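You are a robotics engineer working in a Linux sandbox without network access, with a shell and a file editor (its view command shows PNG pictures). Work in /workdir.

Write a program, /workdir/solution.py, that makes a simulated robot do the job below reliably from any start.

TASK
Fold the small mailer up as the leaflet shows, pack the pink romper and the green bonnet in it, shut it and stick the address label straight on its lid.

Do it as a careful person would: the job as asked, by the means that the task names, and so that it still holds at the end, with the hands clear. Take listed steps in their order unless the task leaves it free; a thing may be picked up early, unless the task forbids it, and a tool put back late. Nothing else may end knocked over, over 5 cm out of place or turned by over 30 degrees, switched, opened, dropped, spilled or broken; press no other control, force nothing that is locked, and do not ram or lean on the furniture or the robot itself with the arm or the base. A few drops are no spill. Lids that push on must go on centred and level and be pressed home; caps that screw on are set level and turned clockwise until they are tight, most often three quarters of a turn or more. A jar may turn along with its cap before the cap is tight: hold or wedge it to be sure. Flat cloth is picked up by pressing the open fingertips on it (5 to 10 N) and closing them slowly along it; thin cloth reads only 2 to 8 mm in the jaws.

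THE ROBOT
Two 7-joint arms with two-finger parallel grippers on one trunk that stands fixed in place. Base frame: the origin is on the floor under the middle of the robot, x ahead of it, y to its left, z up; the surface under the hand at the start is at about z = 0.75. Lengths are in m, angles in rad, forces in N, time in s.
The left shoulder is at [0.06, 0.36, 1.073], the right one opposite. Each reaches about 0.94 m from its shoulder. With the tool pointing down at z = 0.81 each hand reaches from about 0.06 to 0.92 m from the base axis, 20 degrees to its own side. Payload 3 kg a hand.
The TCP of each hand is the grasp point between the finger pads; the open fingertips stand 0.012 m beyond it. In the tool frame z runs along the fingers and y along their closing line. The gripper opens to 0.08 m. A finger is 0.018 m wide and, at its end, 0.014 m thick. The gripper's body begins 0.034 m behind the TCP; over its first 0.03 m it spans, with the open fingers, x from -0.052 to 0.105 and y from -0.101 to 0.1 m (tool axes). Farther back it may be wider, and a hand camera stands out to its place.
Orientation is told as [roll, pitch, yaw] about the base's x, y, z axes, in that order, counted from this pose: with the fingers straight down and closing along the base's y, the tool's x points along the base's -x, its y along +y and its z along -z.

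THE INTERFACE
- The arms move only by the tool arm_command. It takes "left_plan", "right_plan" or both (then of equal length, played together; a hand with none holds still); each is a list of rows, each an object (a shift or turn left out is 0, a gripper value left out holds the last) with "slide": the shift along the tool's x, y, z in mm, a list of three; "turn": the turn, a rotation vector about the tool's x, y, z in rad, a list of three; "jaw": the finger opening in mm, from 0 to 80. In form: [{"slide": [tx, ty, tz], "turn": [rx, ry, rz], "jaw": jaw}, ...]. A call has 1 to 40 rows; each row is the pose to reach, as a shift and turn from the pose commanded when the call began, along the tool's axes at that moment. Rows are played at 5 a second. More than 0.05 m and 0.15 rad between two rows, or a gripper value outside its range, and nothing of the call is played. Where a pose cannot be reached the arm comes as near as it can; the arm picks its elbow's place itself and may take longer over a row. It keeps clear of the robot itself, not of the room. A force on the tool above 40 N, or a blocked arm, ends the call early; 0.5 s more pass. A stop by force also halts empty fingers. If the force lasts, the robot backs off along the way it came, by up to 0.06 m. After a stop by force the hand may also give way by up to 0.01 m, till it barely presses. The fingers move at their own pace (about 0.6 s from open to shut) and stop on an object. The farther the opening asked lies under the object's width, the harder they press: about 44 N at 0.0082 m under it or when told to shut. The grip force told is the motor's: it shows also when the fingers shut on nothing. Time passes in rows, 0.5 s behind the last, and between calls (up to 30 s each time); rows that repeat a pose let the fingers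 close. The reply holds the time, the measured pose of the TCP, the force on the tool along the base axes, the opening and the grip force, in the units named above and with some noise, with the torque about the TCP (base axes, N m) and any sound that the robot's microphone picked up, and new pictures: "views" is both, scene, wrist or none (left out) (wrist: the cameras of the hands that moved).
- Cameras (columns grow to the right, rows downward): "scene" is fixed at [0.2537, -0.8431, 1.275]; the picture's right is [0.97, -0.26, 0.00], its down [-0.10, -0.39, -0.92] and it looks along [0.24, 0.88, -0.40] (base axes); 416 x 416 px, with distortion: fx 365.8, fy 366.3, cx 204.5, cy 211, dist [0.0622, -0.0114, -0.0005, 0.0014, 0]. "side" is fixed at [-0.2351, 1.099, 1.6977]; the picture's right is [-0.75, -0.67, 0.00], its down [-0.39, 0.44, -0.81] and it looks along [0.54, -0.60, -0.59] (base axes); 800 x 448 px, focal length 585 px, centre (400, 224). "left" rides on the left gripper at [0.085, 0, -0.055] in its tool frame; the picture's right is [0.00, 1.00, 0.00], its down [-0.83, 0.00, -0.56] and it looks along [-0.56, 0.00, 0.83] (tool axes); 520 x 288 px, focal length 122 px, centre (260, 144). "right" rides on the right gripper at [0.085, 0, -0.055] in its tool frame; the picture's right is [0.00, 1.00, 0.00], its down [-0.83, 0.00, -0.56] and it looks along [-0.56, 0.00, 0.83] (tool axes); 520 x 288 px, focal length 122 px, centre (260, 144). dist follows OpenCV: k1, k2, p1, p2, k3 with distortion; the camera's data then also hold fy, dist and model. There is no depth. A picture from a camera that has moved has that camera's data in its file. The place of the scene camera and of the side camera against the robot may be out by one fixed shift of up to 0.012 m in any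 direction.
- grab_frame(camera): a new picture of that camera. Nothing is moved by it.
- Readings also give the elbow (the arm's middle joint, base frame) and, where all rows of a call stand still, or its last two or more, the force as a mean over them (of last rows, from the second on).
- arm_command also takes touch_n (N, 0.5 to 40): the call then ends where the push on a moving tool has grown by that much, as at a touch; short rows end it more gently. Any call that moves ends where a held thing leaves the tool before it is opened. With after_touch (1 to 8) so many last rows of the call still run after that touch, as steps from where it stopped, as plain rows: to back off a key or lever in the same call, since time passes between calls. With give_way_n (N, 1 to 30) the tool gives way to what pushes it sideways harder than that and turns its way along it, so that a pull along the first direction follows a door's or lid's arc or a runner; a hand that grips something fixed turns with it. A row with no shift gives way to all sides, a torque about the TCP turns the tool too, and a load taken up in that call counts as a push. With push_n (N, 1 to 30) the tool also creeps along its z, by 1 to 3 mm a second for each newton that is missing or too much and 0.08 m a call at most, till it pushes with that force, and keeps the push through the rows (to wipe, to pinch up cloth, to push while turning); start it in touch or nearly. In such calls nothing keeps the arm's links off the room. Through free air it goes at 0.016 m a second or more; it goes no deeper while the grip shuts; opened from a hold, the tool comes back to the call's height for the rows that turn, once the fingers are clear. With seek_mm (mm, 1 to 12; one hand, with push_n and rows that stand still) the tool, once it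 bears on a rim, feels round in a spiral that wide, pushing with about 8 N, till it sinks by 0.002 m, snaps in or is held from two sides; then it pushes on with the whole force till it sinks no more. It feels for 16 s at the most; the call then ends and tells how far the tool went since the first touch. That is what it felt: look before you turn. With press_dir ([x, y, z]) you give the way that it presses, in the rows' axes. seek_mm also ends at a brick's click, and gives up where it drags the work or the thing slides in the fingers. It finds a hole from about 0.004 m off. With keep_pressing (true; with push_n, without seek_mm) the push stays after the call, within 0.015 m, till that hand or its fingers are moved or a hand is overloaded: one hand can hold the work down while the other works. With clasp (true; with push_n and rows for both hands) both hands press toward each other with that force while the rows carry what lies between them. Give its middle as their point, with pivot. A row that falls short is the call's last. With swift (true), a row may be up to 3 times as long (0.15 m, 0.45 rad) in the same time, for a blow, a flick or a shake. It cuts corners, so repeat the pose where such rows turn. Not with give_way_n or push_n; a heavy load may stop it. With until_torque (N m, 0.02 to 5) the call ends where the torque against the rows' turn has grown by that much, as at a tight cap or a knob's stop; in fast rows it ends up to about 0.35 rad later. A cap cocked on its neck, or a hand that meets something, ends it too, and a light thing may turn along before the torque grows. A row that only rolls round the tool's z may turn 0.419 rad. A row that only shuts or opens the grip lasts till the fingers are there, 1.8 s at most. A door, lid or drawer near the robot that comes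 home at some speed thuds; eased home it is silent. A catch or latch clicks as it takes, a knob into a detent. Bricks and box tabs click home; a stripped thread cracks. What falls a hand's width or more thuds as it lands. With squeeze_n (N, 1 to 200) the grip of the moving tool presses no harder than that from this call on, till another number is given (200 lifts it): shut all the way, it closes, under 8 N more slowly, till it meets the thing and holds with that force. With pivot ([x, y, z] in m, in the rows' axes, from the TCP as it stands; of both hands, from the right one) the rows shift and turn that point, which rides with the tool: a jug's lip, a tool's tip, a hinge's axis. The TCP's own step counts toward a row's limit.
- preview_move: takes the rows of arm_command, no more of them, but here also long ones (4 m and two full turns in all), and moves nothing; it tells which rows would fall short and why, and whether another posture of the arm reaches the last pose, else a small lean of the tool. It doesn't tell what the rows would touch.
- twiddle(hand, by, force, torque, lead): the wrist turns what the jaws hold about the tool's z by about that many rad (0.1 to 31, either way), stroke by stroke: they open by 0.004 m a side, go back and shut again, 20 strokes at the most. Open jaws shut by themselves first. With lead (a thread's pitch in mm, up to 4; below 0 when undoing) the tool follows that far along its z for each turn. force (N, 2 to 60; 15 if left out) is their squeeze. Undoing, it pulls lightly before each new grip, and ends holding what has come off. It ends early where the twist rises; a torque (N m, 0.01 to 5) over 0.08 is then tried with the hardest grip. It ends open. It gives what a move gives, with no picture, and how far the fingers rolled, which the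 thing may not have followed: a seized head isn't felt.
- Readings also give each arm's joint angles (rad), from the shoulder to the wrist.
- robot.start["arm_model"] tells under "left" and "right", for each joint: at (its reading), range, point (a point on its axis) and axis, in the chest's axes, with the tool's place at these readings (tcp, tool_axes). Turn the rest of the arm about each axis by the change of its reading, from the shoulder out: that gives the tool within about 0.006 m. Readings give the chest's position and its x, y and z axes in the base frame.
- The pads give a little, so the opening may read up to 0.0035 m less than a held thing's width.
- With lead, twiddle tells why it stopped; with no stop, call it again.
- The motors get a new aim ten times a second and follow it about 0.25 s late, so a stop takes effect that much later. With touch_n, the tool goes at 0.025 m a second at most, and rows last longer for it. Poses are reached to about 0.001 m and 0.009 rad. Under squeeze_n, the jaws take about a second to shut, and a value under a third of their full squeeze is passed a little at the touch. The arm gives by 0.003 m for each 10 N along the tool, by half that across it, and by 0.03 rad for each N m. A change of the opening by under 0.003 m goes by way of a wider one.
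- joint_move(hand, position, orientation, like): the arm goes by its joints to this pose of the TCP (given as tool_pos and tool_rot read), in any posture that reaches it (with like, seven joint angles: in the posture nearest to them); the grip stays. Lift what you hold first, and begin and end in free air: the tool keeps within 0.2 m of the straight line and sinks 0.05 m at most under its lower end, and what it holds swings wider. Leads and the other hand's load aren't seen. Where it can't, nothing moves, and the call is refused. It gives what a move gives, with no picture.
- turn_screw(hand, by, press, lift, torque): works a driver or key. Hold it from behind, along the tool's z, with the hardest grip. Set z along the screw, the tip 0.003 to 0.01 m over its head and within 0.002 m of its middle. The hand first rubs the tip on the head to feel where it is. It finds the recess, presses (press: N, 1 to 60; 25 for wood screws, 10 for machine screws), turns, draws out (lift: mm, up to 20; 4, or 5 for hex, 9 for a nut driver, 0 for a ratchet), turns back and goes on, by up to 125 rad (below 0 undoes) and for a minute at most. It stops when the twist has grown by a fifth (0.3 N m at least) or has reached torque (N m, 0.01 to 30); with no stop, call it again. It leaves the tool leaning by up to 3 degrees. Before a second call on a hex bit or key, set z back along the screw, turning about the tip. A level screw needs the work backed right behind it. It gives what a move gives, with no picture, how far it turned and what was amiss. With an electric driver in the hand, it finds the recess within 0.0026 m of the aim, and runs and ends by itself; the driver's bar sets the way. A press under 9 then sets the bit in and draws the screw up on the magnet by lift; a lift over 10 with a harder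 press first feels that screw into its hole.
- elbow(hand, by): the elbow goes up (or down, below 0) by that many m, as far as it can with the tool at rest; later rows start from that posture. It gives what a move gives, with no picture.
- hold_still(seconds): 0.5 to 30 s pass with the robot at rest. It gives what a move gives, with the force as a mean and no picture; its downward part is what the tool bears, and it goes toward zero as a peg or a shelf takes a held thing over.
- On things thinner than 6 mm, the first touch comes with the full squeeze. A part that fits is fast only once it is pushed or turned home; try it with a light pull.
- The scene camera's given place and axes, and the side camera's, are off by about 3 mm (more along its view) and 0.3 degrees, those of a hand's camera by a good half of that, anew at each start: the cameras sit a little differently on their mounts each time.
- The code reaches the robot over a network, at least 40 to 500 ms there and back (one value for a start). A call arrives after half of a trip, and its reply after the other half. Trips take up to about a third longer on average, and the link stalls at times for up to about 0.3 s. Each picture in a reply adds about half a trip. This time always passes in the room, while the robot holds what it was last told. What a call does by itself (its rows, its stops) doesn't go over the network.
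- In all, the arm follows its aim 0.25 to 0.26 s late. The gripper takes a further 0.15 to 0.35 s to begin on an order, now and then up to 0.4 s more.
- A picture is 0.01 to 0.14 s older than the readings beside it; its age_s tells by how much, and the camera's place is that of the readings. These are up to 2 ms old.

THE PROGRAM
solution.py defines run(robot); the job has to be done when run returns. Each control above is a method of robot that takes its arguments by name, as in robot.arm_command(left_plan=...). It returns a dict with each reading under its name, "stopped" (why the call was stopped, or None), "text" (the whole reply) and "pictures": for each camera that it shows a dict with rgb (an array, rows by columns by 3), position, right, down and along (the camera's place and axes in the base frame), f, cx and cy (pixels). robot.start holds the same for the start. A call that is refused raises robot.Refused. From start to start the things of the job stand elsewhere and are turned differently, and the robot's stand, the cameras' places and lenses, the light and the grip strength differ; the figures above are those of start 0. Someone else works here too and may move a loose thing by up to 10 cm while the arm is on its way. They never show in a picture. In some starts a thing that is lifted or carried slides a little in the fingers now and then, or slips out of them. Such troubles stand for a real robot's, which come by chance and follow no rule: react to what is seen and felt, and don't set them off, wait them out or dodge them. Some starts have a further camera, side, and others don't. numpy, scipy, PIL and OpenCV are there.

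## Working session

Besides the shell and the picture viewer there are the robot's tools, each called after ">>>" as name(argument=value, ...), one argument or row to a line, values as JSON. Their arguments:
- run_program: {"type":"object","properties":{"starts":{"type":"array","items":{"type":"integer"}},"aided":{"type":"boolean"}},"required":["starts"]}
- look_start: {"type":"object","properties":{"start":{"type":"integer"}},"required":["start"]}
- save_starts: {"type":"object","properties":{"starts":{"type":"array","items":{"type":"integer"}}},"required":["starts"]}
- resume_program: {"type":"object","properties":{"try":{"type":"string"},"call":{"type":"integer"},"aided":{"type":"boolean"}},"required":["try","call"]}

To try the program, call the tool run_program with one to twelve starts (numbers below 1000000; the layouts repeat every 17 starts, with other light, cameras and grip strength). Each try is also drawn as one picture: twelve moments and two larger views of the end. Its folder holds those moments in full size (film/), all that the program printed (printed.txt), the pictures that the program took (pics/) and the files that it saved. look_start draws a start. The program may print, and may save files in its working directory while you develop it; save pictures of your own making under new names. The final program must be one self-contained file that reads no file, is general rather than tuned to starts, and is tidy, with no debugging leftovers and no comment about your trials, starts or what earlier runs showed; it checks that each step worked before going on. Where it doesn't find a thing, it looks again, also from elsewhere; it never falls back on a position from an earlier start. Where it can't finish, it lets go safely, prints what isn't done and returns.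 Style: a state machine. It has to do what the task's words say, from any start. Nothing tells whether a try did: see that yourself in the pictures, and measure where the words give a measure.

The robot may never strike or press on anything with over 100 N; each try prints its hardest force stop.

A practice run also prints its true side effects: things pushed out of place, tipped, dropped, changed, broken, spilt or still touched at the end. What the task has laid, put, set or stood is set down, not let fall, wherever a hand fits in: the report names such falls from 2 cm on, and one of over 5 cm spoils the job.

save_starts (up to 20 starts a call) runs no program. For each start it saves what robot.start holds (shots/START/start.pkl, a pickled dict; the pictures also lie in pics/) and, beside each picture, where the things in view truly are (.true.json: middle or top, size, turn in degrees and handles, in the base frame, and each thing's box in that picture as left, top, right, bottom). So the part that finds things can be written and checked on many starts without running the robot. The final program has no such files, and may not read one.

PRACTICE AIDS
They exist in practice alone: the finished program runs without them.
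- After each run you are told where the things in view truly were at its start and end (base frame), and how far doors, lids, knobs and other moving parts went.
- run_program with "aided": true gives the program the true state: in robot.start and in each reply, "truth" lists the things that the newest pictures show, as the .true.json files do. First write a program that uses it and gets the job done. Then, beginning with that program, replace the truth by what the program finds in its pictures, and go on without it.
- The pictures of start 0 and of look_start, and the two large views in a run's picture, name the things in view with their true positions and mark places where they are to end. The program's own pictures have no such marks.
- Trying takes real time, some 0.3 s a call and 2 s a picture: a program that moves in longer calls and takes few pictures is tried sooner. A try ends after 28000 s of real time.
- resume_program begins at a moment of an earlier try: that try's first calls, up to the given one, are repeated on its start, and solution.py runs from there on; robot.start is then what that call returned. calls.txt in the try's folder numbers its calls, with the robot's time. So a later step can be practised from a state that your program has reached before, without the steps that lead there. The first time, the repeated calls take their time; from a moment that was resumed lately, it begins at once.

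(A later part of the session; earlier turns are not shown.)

```bash
cd /workdir && wc -l src/*.py && cat src/h_job.py
```

```text
  175 src/a_geometry.py
  167 src/b_arms.py
  124 src/c_views.py
  155 src/d_fit.py
  100 src/e_things.py
   77 src/f_eyes.py
  148 src/g_paths.py
  420 src/h_job.py
  319 src/i_job2.py
 1685 total
# ------------------------------------------------------------------------------------------------------ the job

FINGER_ROOM = 189.0     # nearer than this, a finger below the table top meets the robot
WORK_REACH = 555.0
LID_TOP = 67.5
LABEL_HEIGHT = 75.0
LABEL_GRIP = (-31.5, 30.0)
GRIP_DEPTH = 10.5
MOST_VISITS = 3

# state: (what it does, the creases that are in doubt when it has failed and by how many degrees)
STATES = {
    'survey': ('find the flat mailer', None),
    'overhang': ("slide the blank to the table's edge", {}),
    'crease_back': ('crease the back wall', {'floor': 15, 'back': 15}),
    'raise_front': ('fold the front wall up', {'floor': 15, 'front': 40}),
    'push_in': ('push the blank back in', {'floor': 15}),
    'raise_back': ('fold the back wall up', {'floor': 15, 'front': 6, 'back': 25}),
    'fold_right': ('fold and lock the right wall', {'front': 6, 'back': 6, 'right front ear': 40, 'right back ear': 40,
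                                                    'right outer': 30, 'right top': 20, 'right inner': 20}),
    'fold_left': ('fold and lock the left wall', {'front': 6, 'back': 6, 'left front ear': 40, 'left back ear': 40,
                                                  'left outer': 30, 'left top': 20, 'left inner': 20}),
    'pack_romper': ('pack the romper', {'front': 3, 'back': 3}),
    'pack_bonnet': ('pack the bonnet', {'front': 3, 'back': 3}),
    'crease_flaps': ('fold the tuck flap and the left wing', {'lid': 6, 'tuck': 30, 'left wing': 40}),
    'crease_right_wing': ('fold the right wing', {'lid': 6, 'right wing': 40}),
    'shut': ('shut the lid', {'lid': 40, 'tuck': 15}),
    'pick_label': ('take the label', {'lid': 4}),
    'lay_label': ('lay the label on the lid', {'lid': 4}),
    'rub_label': ('rub the label down', {'lid': 4}),
}


class SidePlan(NamedTuple):
    """How a side is folded: the front wall's angle in the holding hand, the back wall's angle and how much it
    yields, and the line and angle of the roll that lifts the flap off the table."""
    front: float
    back: float
    give: float
    pivot: float
    roll: float


SIDE_PLANS = {RIGHT: SidePlan(78, 80, 1.0, 238, 13.5), LEFT: SidePlan(83, 84, 0.4, 104, 20.5)}


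class Job:
    """The state machine. Each state checks its own result and returns the name of the next, or raises Trouble."""

    def __init__(self, robot):
        self.arms = Arms(robot)
        self.eyes = Eyes(robot, self.arms)
        self.box = None
        self.middle = self.left_end = 0.0       # the y of the blank as found, and of the free table's left end
        self.put_down = {}                      # hand: how it sets down what it holds
        self.label_grip = (*LABEL_GRIP, 0.0)    # the jaws' x and y on the label, and their skew

    # ---- helpers

    def place_box(self, box):
        self.box = self.arms.frame = box

    def expect(self, side=None, **folds):
        self.box.folds.update(self.named(side, folds))

    def fold(self, side, name):
        return self.box.folds[f'{SIDE[side]} {name}']

    @staticmethod
    def named(side, folds):
        prefix = SIDE[side] + ' ' if side else ''
        return {name if name in PANELS else prefix + name.replace('_', ' '): value for name, value in folds.items()}

    def look(self, side=None, **uncertain):
        """Finds the mailer anew. The creases named are uncertain by so many degrees."""
        self.place_box(self.eyes.mailer(self.box, self.eyes.views(*ALL_CAMERAS), self.named(side, uncertain)))

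    def park(self, side):
        """Brings a hand up beside the mailer, with its elbow up."""
        self.arms.home(side, HOME.shifted(y=max(side * self.box.y, side * self.box.y / 2)))

    def look_from_above(self, side=None, **uncertain):
        self.arms.frame = self.box
        for hand in SIDE:
            self.park(hand)
        x = max(-20.0, 370 - self.box.x)
        self.arms.move_both({hand: [lookout(x, 190, 215)] for hand in SIDE}, settle=2)
        self.look(side, **uncertain)

    def hold_wall(self, side, angle, radius=38.0, y=70.0, tilt=10.0, jaw=36):
        """Takes the front wall between the fingers and brings it to `angle`."""
        arms, now = self.arms, self.box.folds['front']
        arms.move(side, wall_grip(now, 160, y, tilt).shifted(x=-10).opened(jaw), wall_grip(now, 78, y, tilt))
        arms.move(side, wall_grip(now, radius, y, tilt), step=15, settle=1)
        arms.jaws(side, 0)
        arms.move(side, wall_grip(angle, radius, y, tilt), step=4, settle=1)
        if not 1.5 < arms.width(side) < 4.5:
            raise Trouble('the front wall is not between the fingers')
        self.expect(front=angle)
        self.put_down[side] = partial(self.let_go_wall, side, radius, y, tilt, max(22, jaw - 6))

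    def let_go_wall(self, side, radius, y, tilt, jaw):
        arms, angle = self.arms, self.box.folds['front']
        pose = wall_grip(angle, radius, y, tilt)
        arms.move(side, pose, pose.opened(jaw), step=20)
        arms.move(side, wall_grip(angle, 82, y, tilt), wall_grip(angle, 150, y, tilt).shifted(x=-15), step=30)

    def let_go(self, side):
        self.put_down.pop(side)()

    def carry(self, side, x, y):
        """Slides the mailer, held by its front wall, to a new place and presses it down there."""
        arms, grip = self.arms, wall_grip(self.box.folds['front'])
        arms.shift(side, (0, 0, 2))
        self.place_box(Mailer(x, y, 0.0, self.box.folds))
        arms.move(side, grip.shifted(z=2), step=20, turn=4)
        arms.move(side, grip.shifted(z=-4), step=2, settle=2)

    # ---- finding the blank

    def survey(self):
        arms, eyes = self.arms, self.eyes
        arms.frame = BASE
        for side in SIDE:
            arms.home(side)
        for x in (470, 600, 380):
            arms.move_both({side: [lookout(x, 170, 260)] for side in SIDE}, settle=2)
            views = eyes.views('left', 'right')
            blank = eyes.blank(views)
            if blank:
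                break
        else:
            raise Trouble('the flat mailer is not to be seen')
        self.place_box(blank)
        arms.move_both({side: [lookout(20, 170, 170)] for side in SIDE}, settle=2)
        views += eyes.views(*ALL_CAMERAS)
        arms.move_both({side: [tip_at((70, 200, 150), attitude(60, -10))] for side in SIDE}, settle=2)
        views += eyes.views('left', 'right')
        self.place_box(eyes.calibrate(blank, views))
        eyes.table_edge = find_table_edge(views[:4], self.box)
        if not eyes.table_edge:
            raise Trouble("the table's front edge is not to be seen")
        self.middle, self.left_end = self.box.y, find_left_end(views, self.work_x(), self.box.y)
        return 'overhang'

    def work_x(self):
        return min(WORK_REACH, self.eyes.table_edge.x + 335)

    # ---- the front and back walls

    def overhang(self):
        """Slides the blank till its front edge stands out over the table's, where a finger can get under it."""
        arms, edge = self.arms, self.eyes.table_edge
        depth = 0.8
        for _ in range(5):
            start = self.box
            inward, along, _ = edge.from_base(start.origin)
            room = edge.to_base((0, along + 105 * self.pusher(), 0))[0] - FINGER_ROOM
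            wanted = float(np.clip(room, 10, 15))
            if 8.5 < -FRONT_EDGE - inward < wanted + 2.5 and abs(start.yaw - edge.yaw) < 2:
                return 'crease_back'
            x, y, _ = edge.to_base((-FRONT_EDGE - wanted, along, 0))
            way = 1 if start.x > x - 2 else -1
            arms.move_both({side: [flap_hook(way, 9, 130), flap_hook(way, 9, 30)] for side in SIDE}, settle=2)
            self.look()
            if np.linalg.norm(self.box.origin - start.origin) < 4:
                self.slide_blank(way, Mailer(x, y, edge.yaw, start.folds), depth)
                depth = 0.3
            arms.move_both({side: [arms.aimed(side).shifted(4 * way, 0, 3), arms.aimed(side).shifted(45, 0, 130)]
                            for side in SIDE}, settle=2)
            self.look()
        raise Trouble("the blank will not stay at the table's edge")

    def slide_blank(self, way, goal, z):
        """Both hands set their fingertips, `z` above the table, at the side flaps' edges and draw the blank along."""
        arms, start = self.arms, self.box
        arms.move_both({side: [flap_hook(way, 9, 6)] for side in SIDE}, step=12, settle=1)
        arms.move_both({side: [flap_hook(way, 9, z)] for side in SIDE}, step=1)
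        self.place_box(goal)
        begin = {side: goal.pose_from_base(side, start.pose_to_base(side, flap_hook(way, 0, z))) for side in SIDE}
        arms.move_both({side: [begin[side], flap_hook(way, 0, z)] for side in SIDE}, step=4, settle=2)

    def touch_front_edge(self, side, crease):
        """Brings the finger up to the blank's front edge and tells how far that lies from where it was expected."""
        arms, pose = self.arms, front_push(crease, 0, 14)
        arms.move(side, pose.shifted(x=-4), step=15)
        if not arms.move(side, pose.shifted(x=5), step=1, touch_n=2):
            raise Trouble("the blank's front edge was not felt")
        return arms.actual(side).tcp[0] - pose.tcp[0]

    def pusher(self):
        return RIGHT if self.box.y > 20 else LEFT

    def crease_back(self):
        """Pins the back wall and lifts all that lies before it, so that the lid will stand clear of the table."""
        if self.box.folds['back'] > 18:
            return 'raise_front'
        arms, pusher = self.arms, self.pusher()
        start = front_push(HALF_DEPTH, 0, 14)
        arms.move_both({pusher: [start.shifted(0, 0, 110), start.shifted(-14, 0, 50), start.shifted(-14, 0, 25)],
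                        -pusher: [floor_pin(100, 110, -25), floor_pin(100, 60, -25), floor_pin(100, 8, -25)]})
        arms.move(-pusher, floor_pin(100, -2, -25), floor_pin(97, -2, -25), step=2)
        arms.pin(-pusher, 24)
        off = self.touch_front_edge(pusher, HALF_DEPTH)

        def lifted(angle, depth=10, firm=0.0):
            return front_push(HALF_DEPTH, angle, depth).shifted(x=off + firm)
        arms.move(pusher, *[lifted(angle, depth, 1.5) for angle, depth in ((2, 12), (5, 11), (10, 10), (17, 10), (25, 10))],
                  step=8)
        arms.move(pusher, *[lifted(angle, 10, 1) for angle in range(32, 73, 8)], step=15, settle=2)
        arms.move(pusher, lifted(60), lifted(48), lifted(36), lifted(28, 10, -20), step=25)
        arms.unpin(-pusher)
        arms.move(-pusher, floor_pin(80, 90, -30), settle=2)
        self.expect(floor=30, back=30)
        self.look(floor=10, back=10)
        if self.box.folds['back'] < 18:
            raise Trouble('the back crease did not take')
        return 'raise_front'

    def raise_front(self):
        """Pins the floor and folds the front wall far past upright, because card springs back."""
        if self.box.folds['front'] > 65:
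            return 'push_in'
        arms, pusher = self.arms, self.pusher()
        start = front_push(-HALF_DEPTH, 0, 14)

        def rocking(angle):
            return floor_pin(HALF_DEPTH - 34.5 * cos(angle) + 2.5 * sin(angle), 1.25 + 34.5 * sin(angle) + 1.25 * cos(angle), -30)
        arms.move_both({-pusher: [floor_pin(80, 70, -30), floor_pin(35, 60, -30), rocking(50)],
                        pusher: [start.shifted(-14, 0, 95), start.shifted(-18, 0, 50), start.shifted(-14, 0, 25)]})
        arms.move(-pusher, rocking(30), rocking(15), rocking(5), step=6)
        arms.move(-pusher, floor_pin(14, -2, -30), floor_pin(11, -2, -30), step=2)
        arms.pin(-pusher, 24)
        self.expect(floor=0)
        self.look()
        off = self.touch_front_edge(pusher, -HALF_DEPTH)

        def face(angle, radius=56):
            return front_push(-HALF_DEPTH, angle, 0, radius).shifted(x=off)
        arms.move(pusher, *[front_push(-HALF_DEPTH, angle, depth).shifted(x=off + firm) for angle, depth, firm in
                            ((5, 13, 1.5), (12, 11, 1.5), (25, 9, 1.5), (45, 8, 0.5), (60, 8, 0))], step=4)
        arms.move(pusher, *[face(angle) for angle in (75, 90, 103, 115, 128, 140)], step=8, settle=2)
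        arms.wait(22)
        arms.move(pusher, face(115), face(95), face(70), face(70, 110), step=20)
        arms.shift(pusher, (0, 50, 50))
        arms.unpin(-pusher)
        arms.shift(-pusher, (5, 0, 50), (30, 0, 150), step=25)
        self.expect(front=82, floor=self.box.folds['back'])
        self.look_from_above(floor=15)
        return 'push_in'

    def push_in(self):
        """Pushes the blank back from the table's edge, to where both arms have room."""
        arms, pusher = self.arms, self.pusher()
        way = min(500.0, self.eyes.table_edge.x + 268) - self.box.x
        if way > 10:
            arms.shift(-pusher, (0, 50, 0))
            arms.move(pusher, front_nudge(-70, 150), front_nudge(-70, 80), front_nudge(-60, 54))
            arms.move(pusher, front_nudge(way - 36, 54), step=10, settle=1)
            arms.shift(pusher, (-15, 0, 10), (-25, 30, 140))
            self.box.x += way
            self.look_from_above(floor=15)
        return 'raise_back'

    def raise_back(self):
        """Pins the left flap and pushes the back wall far past upright, by the lid's far end."""
        if self.box.folds['back'] > 73:
            return 'fold_right'
        arms, y = self.arms, float(np.interp(self.box.y, (-100, -50, 0, 100), (-25, 0, 0, 35)))
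        arms.move(LEFT, flap_pin(0).shifted(90, 10, 150), flap_pin(45))
        arms.move(LEFT, flap_pin(30), flap_pin(15), flap_pin(4), step=10)
        arms.move(LEFT, flap_pin(0).shifted(z=-2), step=2)
        arms.pin(LEFT, 26)
        self.expect(floor=0)
        self.look(front=6, back=6)
        if self.box.folds['front'] < 65:
            raise Trouble('the front wall did not stay up')
        rest, lean = self.box.folds['back'], 8
        arms.move(RIGHT, tip_at((150, 90, 230), attitude(), 0), back_push(rest + 14, 0, 250, y, lean),
                  back_push(rest - 4, 20, 228, y, lean))
        arms.move(RIGHT, *[back_push(angle, 20, 217.5, y, lean) for angle in np.linspace(rest - 1, 84, 8)],
                  *[back_push(angle, 0, 196, y) for angle in (92, 100, 108, 116, 124, 132, 138)], step=25)
        arms.move(RIGHT, back_push(144, 0, 196, y), step=8, settle=2)
        arms.wait(25)
        arms.move(RIGHT, *[back_push(angle, 0, radius, y) for angle, radius in (
            (130, 196), (115, 196), (100, 198), (88, 204), (79, 215), (76, 270))], step=30)
        arms.shift(RIGHT, (0, 130, 20))
        arms.unpin(LEFT)
        arms.shift(LEFT, (10, 10, 40), (80, 30, 150))
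        self.expect(back=79)
        self.look_from_above(front=4, back=8)
        if self.box.folds['back'] < 73:
            raise Trouble('the back wall did not stay up')
        return 'fold_right'

    # ---- the side walls

    def fold_right(self):
        self.fold_side(RIGHT, min(self.middle + 30, self.left_end - 260))
        return 'fold_left'

    def fold_left(self):
        self.fold_side(LEFT, float(np.clip(min(-40, self.left_end - 315), self.middle - 45, self.middle)))
        return 'pack_romper'

    def locked(self, side):
        return self.fold(side, 'outer') > 78

    def fold_side(self, side, y):
        """At `y`, one hand holds the front wall while the other folds the ears in and rolls the side wall over them."""
        if self.locked(side):
            return
        if self.fold(side, 'inner') > 35:
            raise Trouble(f'the {SIDE[side]} flap has curled up and cannot be rolled again')
        arms, holder, plan = self.arms, -side, SIDE_PLANS[side]
        arms.move(side, lookout(0, 230, 260))
        self.hold_wall(holder, plan.front)
        self.carry(holder, self.work_x(), y)
        arms.move(side, lookout(-20, 200, 200), settle=2)
        self.look(back=4)
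        self.park(side)
        if not self.ears_in(side):
            self.fold_ears(side, plan)
        self.raise_flap(side, plan)
        arms.move(holder, *[wall_grip(angle).shifted(z=-4) for angle in (84, 87, 90)], step=4, settle=2)
        self.expect(front=90)
        arms.move(side, roller(135, 121, 20), roller(135, 121, 44), roller(135, 121, 70), step=8, settle=2)
        arms.move(side, roller(121, 120, 70), roller(100, 118, 70), roller(77, 107, 70), step=9, settle=2)
        if side == RIGHT:
            self.let_go(holder)
            self.box.y += 5     # once it is free, the mailer gives way to the hand on its flap
            self.hold_back_upright(holder)
        self.latch(side)
        self.let_go(holder)
        self.expect(side, front=86, back=89, outer=90, top=84, inner=96, front_ear=90, back_ear=90)
        self.look_from_above(side, front=4, back=4, outer=15)
        if not self.locked(side):
            raise Trouble(f'the {SIDE[side]} wall did not lock')
        self.expect(side, outer=90)

    def ears_in(self, side):
        return min(self.fold(side, 'front ear'), self.fold(side, 'back ear')) > 55

    def fold_ears(self, side, plan):
        arms, path = self.arms, front_ear_path(plan.front)
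        arms.move(side, path[0].shifted(-10, 60, 200), path[0].shifted(-10, 0, 70), path[0])
        arms.move(side, *path[1:], step=8, settle=2)
        arms.wait(18)
        arms.shift(side, (10, 25, 0), (10, 50, 20), (10, 70, 100), step=25)
        low, high = back_ear_paths(plan.back, plan.give)
        arms.move(side, low[0].shifted(-30, 20, 110), low[0].shifted(0, 10, 30), *low[:2])
        arms.move(side, *low[2:], step=8, settle=2)
        arms.wait(6)
        arms.shift(side, (5, 25, 8), (5, 55, 30), (-20, 80, 100), step=25)
        arms.move(side, high[0].shifted(-30, 15, 90), high[0].shifted(-8, 8, 25), *high[:2])
        arms.move(side, *high[2:], step=8, settle=2)
        arms.wait(18)
        arms.shift(side, (-3, 22, 0), (-8, 45, 12), (-35, 70, 100), step=25, settle=2)
        self.expect(side, front_ear=83, back_ear=83)
        self.look(side, back=5, front_ear=15, back_ear=15)
        if not self.ears_in(side):
            raise Trouble(f'a {SIDE[side]} ear did not stay in')

    def raise_flap(self, side, plan):
        """The holding hand rolls the mailer till the flap is off the table, and lowers it onto the other's fingers."""
        arms, holder, held = self.arms, -side, wall_grip(plan.front)
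        inmost = (plan.pivot + 241) * cos(plan.roll) - plan.pivot - 20

        def rolled(*shares):
            return [held.turned(rot('x', -plan.roll * share), np.array([0, plan.pivot, 0])) for share in shares]
        arms.move_both({holder: rolled(0, 0.25, 0.5, 0.75, 1), side: [scoop(245, 170)]}, step=20)
        arms.move(side, scoop(245, 80))
        arms.move(side, scoop(inmost, 80), step=12, settle=1)
        arms.move_both({holder: rolled(*np.linspace(5 / 6, 0, 6)) + [held.shifted(z=-4)],
                        side: [scoop(min(y, inmost), 80) for y in (207, 205, 202, 197, 191, 184, 182)]}, step=12, settle=2)
        self.expect(side, outer=40, top=7, inner=6)
        self.look(side, outer=20)
        if self.fold(side, 'outer') < 25:
            raise Trouble(f'the {SIDE[side]} flap slipped off the fingers')
        arms.move(side, *[under_flap(*step) for step in (
            (56, 90, 30, 112, -20), (58, 60, 24, 114, -24), (60, 30, 16, 116, -24), (62, 0, 10, 118, -20),
            (72, 0, 0, 118, -14), (80, 0, 0, 120, -14), (90, 0, 0, 120, -14))], step=12, settle=2)

    def hold_back_upright(self, side):
        """The first side only locks with the back wall upright, so this hand takes the tuck flap and sets it so."""
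        arms, angle = self.arms, self.box.folds['back']
        arms.move(side, tip_at((-30, 90, 250), attitude(-90, 0, 10), 80), tuck_grip(angle, 250), tuck_grip(angle), settle=1)
        arms.jaws(side, 0)
        if arms.width(side) < 1.5:
            raise Trouble('the tuck flap is not between the fingers')
        arms.move(side, *[tuck_grip(step).shifted(z=-1) for step in np.linspace(angle, 92, 5)[1:]], step=10, settle=2)
        self.put_down[side] = partial(self.let_go_tuck, side)

    def let_go_tuck(self, side):
        self.arms.jaws(side, 60)
        self.arms.shift(side, (0, 0, 45), (-60, 80, 45))

    def latch(self, side):
        """Rolls the inner wall down, pinches the side flat and presses till its tab clicks home."""
        arms = self.arms
        arms.heard.clear()
        arms.move(side, roller(60, 92, 70), roller(52, 70, 70), step=10, settle=2)
        for rest in ((52, 55, 70), (52, 55, 60)), ((54, 40, 60), (54, 40, 54)), ((60, 27, 47),):
            arms.move(side, *[roller(*step) for step in rest], step=8, settle=2)
        y = 99.5
        for z in (15, 13, 11, 9):
            arms.move(side, roller(y - 21, 27, 28), step=4, settle=2, squeeze_n=200)
            arms.move(side, roller(y, 27, 0), step=4, settle=5)
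            for _ in range(3):
                drag = arms.force(side)[1]
                if abs(drag) < 2.5:
                    break
                y += 0.6 * drag
                arms.move(side, roller(y, 27, 0), step=2, settle=3)
            arms.move(side, settle=2, squeeze_n=8)
            arms.move(side, roller(y, z, 0), step=2, settle=3)
            arms.move(side, roller(y, z + 4, 0), roller(y - 15, z + 4, 30), settle=2)
            if 'click' in arms.heard:
                break
        arms.shift(side, (0, 0, 60), (-20, 60, 130), step=20, squeeze_n=200)
```

```bash
cd /workdir && cat src/i_job2.py
```

```text
    # ---- the garments

    def pack_romper(self):
        self.pack('pink', 30)
        return 'pack_bonnet'

    def pack_bonnet(self):
        self.pack('green', 33)
        return 'crease_flaps'

    def pack(self, colour, height):
        arms = self.arms
        arms.move(RIGHT, lookout(-20, 235, 215))
        if self.is_packed(colour):
            return
        self.pick_garment(colour)
        arms.frame = self.box

        def held(x, y, z):
            return tip_at((x, y, z), attitude(lean=13))
        arms.move(LEFT, held(-22, 170, 175), held(-7, 15, 175), settle=1)
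        if arms.width(LEFT) < 1:
            raise Trouble(f'the {colour} garment slipped from the fingers')
        arms.move(LEFT, held(-5, 15, height + 55), held(-3, 28, height + 22), held(-2, 36, height), step=20, settle=2)
        arms.jaws(LEFT, 44)
        del self.put_down[LEFT]
        arms.move(LEFT, held(-7, 34, 110), held(-30, 40, 180), step=25)
        if not self.is_packed(colour):
            raise Trouble(f'the {colour} garment is not in the mailer')
        self.look(front=3, back=3)

    def is_packed(self, colour):
        self.arms.move(LEFT, lookout(-10, 40, 215), settle=2)
        return self.eyes.packed(colour, self.box) > 1000

    def seek_garment(self, colour):
        arms, edge = self.arms, self.eyes.table_edge
        arms.frame = BASE
        for x, y in ((190, 370), (170, 500), (260, 180)):
            place = Frame(edge.x + x, self.middle + y)
            arms.move(LEFT, lookout(place.x + 40, place.y - 40, 260), settle=2)
            ends = self.eyes.garment(colour, place, 250)
            if ends:
                return ends
        raise Trouble(f'the {colour} garment is not to be seen')

    def pick_garment(self, colour):
        """Presses the open fingers on one end of the garment and shuts them along it."""
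        arms, ends = self.arms, self.seek_garment(colour)
        for _ in range(4):
            aimed_at = arms.frame = self.end_in_reach(ends)
            arms.move(LEFT, garment_pinch(150), garment_pinch(40), settle=2)
            ends = self.eyes.garment(colour, aimed_at, 120)
            if ends and np.linalg.norm(ends[0].origin - aimed_at.origin) < 12:
                arms.frame = min(ends, key=lambda end: abs(end.yaw - aimed_at.yaw))
                if self.pinch_up():
                    self.put_down[LEFT] = partial(self.put_garment_back, arms.frame)
                    arms.shift(LEFT, (0, 0, 130))
                    return
                ends = None
            arms.move(LEFT, arms.aimed(LEFT).shifted(z=110).opened(78))
            ends = ends or self.seek_garment(colour)
        raise Trouble(f'the {colour} garment could not be picked up')

    def end_in_reach(self, ends):
        for end in ends:
            self.arms.frame = end
            if self.arms.reaches(LEFT, [garment_pinch(z) for z in (150, 40, 4)]):
                return end
        raise Trouble('the garment is out of reach')

    def pinch_up(self):
        arms = self.arms
        arms.move(LEFT, garment_pinch(22), step=12, settle=1)
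        if not arms.move(LEFT, garment_pinch(4), step=3, touch_n=3):
            return False
        arms.jaws(LEFT, 78, 78, 78, 62, 46, 30, 15, 0, 0, push_n=10)
        arms.shift(LEFT, (0, 0, 40), step=15, settle=1)
        return arms.width(LEFT) > 1

    def put_garment_back(self, place):
        arms = self.arms
        if arms.width(LEFT) > 1:
            arms.frame = place
            here = arms.aimed(LEFT)
            arms.move(LEFT, here.shifted(z=max(0.0, 190 - here.tcp[2])), garment_pinch(175).opened(0))
            arms.move(LEFT, garment_pinch(22).opened(0), garment_pinch(22), step=20, settle=2)

    # ---- the lid

    def crease_flaps(self):
        """The right hand holds the front wall while the left folds the lid's tuck flap and its left wing."""
        arms = self.arms
        self.look_from_above(front=3, back=3, lid=3)
        lid, grip = Lid(self.box.folds['back']), (88, 50.0, 57.0, 35.0)
        self.park(LEFT)
        self.hold_wall(RIGHT, *grip, jaw=26)
        arms.move(RIGHT, wall_grip(*grip).shifted(z=-3), step=4, settle=1)
        arms.move(LEFT, tip_at((-20, 90, 270), attitude(), 0), tip_at((85, 30, 270), attitude()), lid.tuck_push(0, 22), settle=1)
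        arms.move(LEFT, *[lid.tuck_push(fold) for fold in (0, 15, 30, 45, 60, 75, 90, 100, 112, 121)], step=8, settle=2)
        arms.move(LEFT, lid.tuck_push(100), lid.tuck_push(80), lid.tuck_push(52), lid.tuck_push(52, 25), step=25)
        arms.shift(LEFT, (20, 80, 70))
        self.crease_wing(LEFT, lid)
        self.let_go(RIGHT)
        arms.shift(RIGHT, (-30, 60, 40))
        self.expect(LEFT, tuck=58, wing=88)
        self.look_from_above(LEFT, back=3, lid=4, tuck=10, wing=12)
        if self.box.folds['tuck'] < 40 or self.fold(LEFT, 'wing') < 65:
            raise Trouble("the lid's tuck flap or left wing did not stay folded")
        return 'crease_right_wing'

    def crease_right_wing(self):
        arms = self.arms
        self.park(RIGHT)
        arms.move(LEFT, edge_pin(-110, 170), edge_pin(-90, 85), edge_pin(-49, 76), settle=1)
        arms.move(LEFT, edge_pin(-49, 66), step=3)
        arms.pin(LEFT, 14)
        self.crease_wing(RIGHT, Lid(self.box.folds['back']))
        arms.unpin(LEFT)
        arms.shift(LEFT, (-50, 0, 10), (-60, 40, 110))
        self.expect(RIGHT, wing=88)
        self.look_from_above(RIGHT, back=3, lid=4, tuck=6, wing=12)
        if self.fold(RIGHT, 'wing') < 65:
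            raise Trouble("the lid's right wing did not stay folded")
        return 'shut'

    def crease_wing(self, side, lid):
        arms, start = self.arms, lid.wing_push(0, gap=24)
        arms.move(side, start.shifted(0, 75, 70), start.shifted(0, 40, 20), start, settle=1)
        arms.move(side, *[lid.wing_push(fold) for fold in range(0, 106, 15)],
                  lid.wing_push(120, 39), lid.wing_push(132, 36), lid.wing_push(142, 34), step=8, settle=1)
        arms.move(side, lid.wing_push(153, 32), step=4, settle=2)
        arms.wait(20)
        clear = lid.wing_push(70, gap=25)
        arms.move(side, lid.wing_push(140, 34), *[lid.wing_push(fold) for fold in (120, 95, 70)],
                  clear, clear.shifted(-10, 50, 50), step=25)

    def shut(self):
        """The right hand pins the mailer. The left pinches the tuck flap, carries it down inside and presses."""
        arms, folds = self.arms, self.box.folds
        lid, tip, rest = Lid(91), folds['back'] + folds['lid'] - 90, folds['tuck']
        self.park(LEFT)
        self.park(RIGHT)
        arms.move(RIGHT, side_pin(190).shifted(-20, 50), side_pin(110).shifted(y=20), side_pin(78), settle=2)
        arms.move(RIGHT, side_pin(67), step=3)
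        arms.pin(RIGHT, 24)
        start = lid.front_finger(tip, rest, -25, 14)
        arms.move(LEFT, start.shifted(-20, 30, 70), start.shifted(0, 0, 25), start, settle=2)
        arms.move(LEFT, *[lid.front_finger(*step, -25) for step in (
            (tip, rest), (7, rest + 4), (11, max(70, rest + 9)), (13, max(82, rest + 16)))], step=4)
        arms.move(LEFT, lid.front_finger(14, 93, -27), step=4, settle=1)
        arms.move(LEFT, lid.pinch(18, 35).opened(46), step=4, settle=1)
        arms.jaws(LEFT, 35, settle=1)
        arms.move(LEFT, *[lid.pinch(tip, 35) for tip in (24, 30, 38, 46, 54)], lid.rear_finger(60, 24, 35), step=5, settle=1)
        arms.move(LEFT, *[lid.rear_finger(tip, lean, 35, 30, out) for tip, lean, out in (
            (66, 24, 0), (70, 20, 0), (75, 14, 0), (80, 6, 0), (85, -4, 1), (89, -8, 2))], step=4, turn=4, settle=2)
        arms.pin(LEFT, 12)
        arms.wait(30)
        arms.unpin(LEFT)
        arms.shift(LEFT, (0, 0, 25), (0, 20, 110), step=20)
        arms.unpin(RIGHT)
        arms.shift(RIGHT, (0, 20, 30), (0, 50, 110))
        self.expect(back=90, lid=91, tuck=88)
        self.look_from_above(front=3, lid=8)
        if self.lid_gap() > 14:
            raise Trouble('the lid did not stay shut')
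        return 'pick_label'

    def lid_gap(self):
        return LID * cos(self.box.folds['back'] + self.box.folds['lid'] - 90)

    # ---- the label

    def seek_label(self):
        """The label's frame on its feeder."""
        arms, edge = self.arms, self.eyes.table_edge
        for x, y in ((125, 375), (200, 450), (200, 250)):
            place = arms.frame = Frame(edge.x + x, self.middle - y)
            arms.move(RIGHT, lookout(60, -30, 230), settle=2)
            label = arms.frame = self.eyes.label('right', place, 130, 44, LABEL_HEIGHT)
            if label:
                arms.move(RIGHT, lookout(50, 0, 150), settle=2)
                label = self.eyes.label('right', label, 110, 24, LABEL_HEIGHT)
            if label:
                return label
        arms.frame = BASE
        raise Trouble('the label is not to be seen')

    def pick_label(self):
        """Pinches the label's free end from the side and lifts it as the jaws shut."""
        arms = self.arms
        self.park(RIGHT)
        label = arms.frame = self.seek_label()
        arms.home(RIGHT, HOME.shifted(0, 80, 30))

        def pinch(y, z, jaw, slope=38):
            return label_pinch((LABEL_GRIP[0], y, z), slope, jaw, skew)
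        for skew in (0, 10, -12, -24):
            if arms.reaches(RIGHT, [pinch(70, 170, 34), pinch(55, 89, 34), pinch(17.5, 62, 34), pinch(14, 170, 0, 50)]):
                break
        else:
            raise Trouble('the label is out of reach')
        arms.move(RIGHT, pinch(70, 170, 34), pinch(55, 89, 34), settle=2)
        seen = self.eyes.label('right', label, 15, 8, LABEL_HEIGHT)
        if not seen or np.linalg.norm(seen.origin - label.origin) > 7:
            raise Trouble('the label has moved')
        arms.move(RIGHT, pinch(17.5, 62, 34), step=12, settle=2)
        arms.move(RIGHT, pinch(17.5, 66, 24), pinch(17.5, 69, 24), settle=3)
        arms.move(RIGHT, pinch(17.5, 74, 14), pinch(16.5, 86, 7), pinch(13.5, 100, 0), pinch(10.5, 110, 0), settle=4)
        arms.move(RIGHT, pinch(10.5, 175, 0, 50), step=15, settle=1)
        self.label_grip = (*LABEL_GRIP, skew)
        return 'lay_label'

    def label_on_edge(self, angle, slope, jaw, up=0.0):
        """The right hand's pose with the label's far edge `up` above the lid and the label raised by `angle`."""
        x, y, skew = self.label_grip
        half, top = LABEL_SIZE[1] / 2, LID_TOP + 0.85 * self.lid_gap() + up
        point = (x + 1.5, (half + y) * cos(angle) - half, top + (half + y) * sin(angle))
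        return label_pinch(point, slope, jaw, skew, GRIP_DEPTH)

    def measure_label_grip(self):
        """The left camera looks how the label sits in the right hand. Tells by how much it had turned, or None."""
        x, y, skew = self.label_grip
        hand = self.arms.measured(RIGHT)
        axes = hand.axes @ attitude(0, skew, -90).T @ rot('x', -3)
        plane = Plane(hand.point((0, 0, FINGERTIP[2] - GRIP_DEPTH)) + axes @ (-x, y, 0), axes)
        found = self.eyes.held_label('left', plane)
        if not found:
            return None
        x, y, _ = (x - found[0], -y - found[1], 0) @ rot('z', found[2])
        self.label_grip = (x, -y, skew + found[2])
        return abs(found[2])

    def lay_label(self):
        """Sets the label's far edge on the lid, lowers it about that edge, presses, and peels the finger off."""
        arms, edge = self.arms, self.label_on_edge
        arms.frame = self.box
        arms.move(LEFT, lookout(40, 150, 200), lookout(40, 140, 135))
        arms.move(RIGHT, edge(50, 50, 0, 75))
        for _ in range(3):
            arms.move(RIGHT, edge(50, 50, 0, 14), settle=3)
            turned = self.measure_label_grip()
            if turned is None:
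                arms.shift(RIGHT, (0, 30, 90))
                return 'rub_label' if self.label_on_lid() else 'pick_label'
            if turned < 2:
                break
        arms.move(RIGHT, edge(50, 50, 0, 12), edge(50, 50, 0), step=3, settle=1)
        arms.move(RIGHT, *[edge(50, 50, jaw) for jaw in (8, 16, 24, 30)], settle=2)
        arms.move(RIGHT, *[edge(angle, slope, 30) for angle, slope in ((46, 62), (40, 74), (33, 84), (30, 92), (29, 95))],
                  step=8, settle=2)
        arms.move(RIGHT, edge(14, 95, 30), step=3, touch_n=4)
        press = {'push_n': 8, 'press_dir': arms.downward(RIGHT)}
        arms.move(RIGHT, settle=3, **press)
        here = arms.aimed(RIGHT)
        arms.move(RIGHT, *[Pose(here.point((0, (jaw - 30) / 2, 0)), here.axes, jaw) for jaw in range(35, 75, 5)],
                  settle=3, **press)
        arms.shift(RIGHT, (0, 0, 30), (0, 30, 100), step=15)
        return 'rub_label'

    def label_on_lid(self):
        self.look_from_above(lid=4)
        return self.eyes.label('left', self.box, 40, 24, LID_TOP + self.lid_gap() / 2)

    def rub_label(self):
        arms, label = self.arms, self.label_on_lid()
        if not label:
            raise Trouble('the label is not on the lid')
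        top = LID_TOP + self.lid_gap() / 2
        arms.move(RIGHT, lookout(-20, 290, 230))
        arms.frame = label
        arms.move(LEFT, tip_at((-30, 0, 130), attitude(), 20))
        for x in (-30, -10, 10, 30):
            arms.move(LEFT, tip_at((x, 0, top + 14), attitude()))
            arms.move(LEFT, tip_at((x, 0, LID_TOP - 8), attitude()), step=3, touch_n=5)
            arms.move(LEFT, settle=4, push_n=9)
            arms.shift(LEFT, (0, 0, 18))
        arms.shift(LEFT, (0, 30, 100))
        label = self.label_on_lid()
        if not label or self.lid_gap() > 14:
            raise Trouble('the label or the lid has come up again')
        if abs(label.yaw - self.box.yaw) > 5:
            print(f'Not done: the label sticks, but {abs(label.yaw - self.box.yaw):.0f} degrees askew.')
        return None

    # ---- the machine

    def clear_hands(self):
        """After trouble: brings both hands clear of the work, setting down what they hold."""
        for side in sorted(SIDE, key=lambda hand: hand in self.put_down):
            self.arms.frame = self.box or BASE
            if side in self.put_down:
                with suppress(Trouble):
                    self.let_go(side)
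            with suppress(Trouble):
                self.arms.withdraw(side)

    def run(self, state='survey'):
        visits, in_doubt = Counter(), None
        while state:
            visits[state] += 1
            if visits[state] > MOST_VISITS:
                left_to_do = list(STATES.values())[list(STATES).index(state):]
                print('Not done: ' + '; '.join(what for what, _ in left_to_do) + '.')
                return
            try:
                if in_doubt is not None:
                    self.look_from_above(**in_doubt)
                state, in_doubt = getattr(self, state)(), None
            except Trouble as trouble:
                what, in_doubt = STATES[state]
                print(f'Could not {what}: {trouble}.')
                self.clear_hands()
        print('The mailer is packed, shut and labelled.')


def run(robot):
    Job(robot).run()
```

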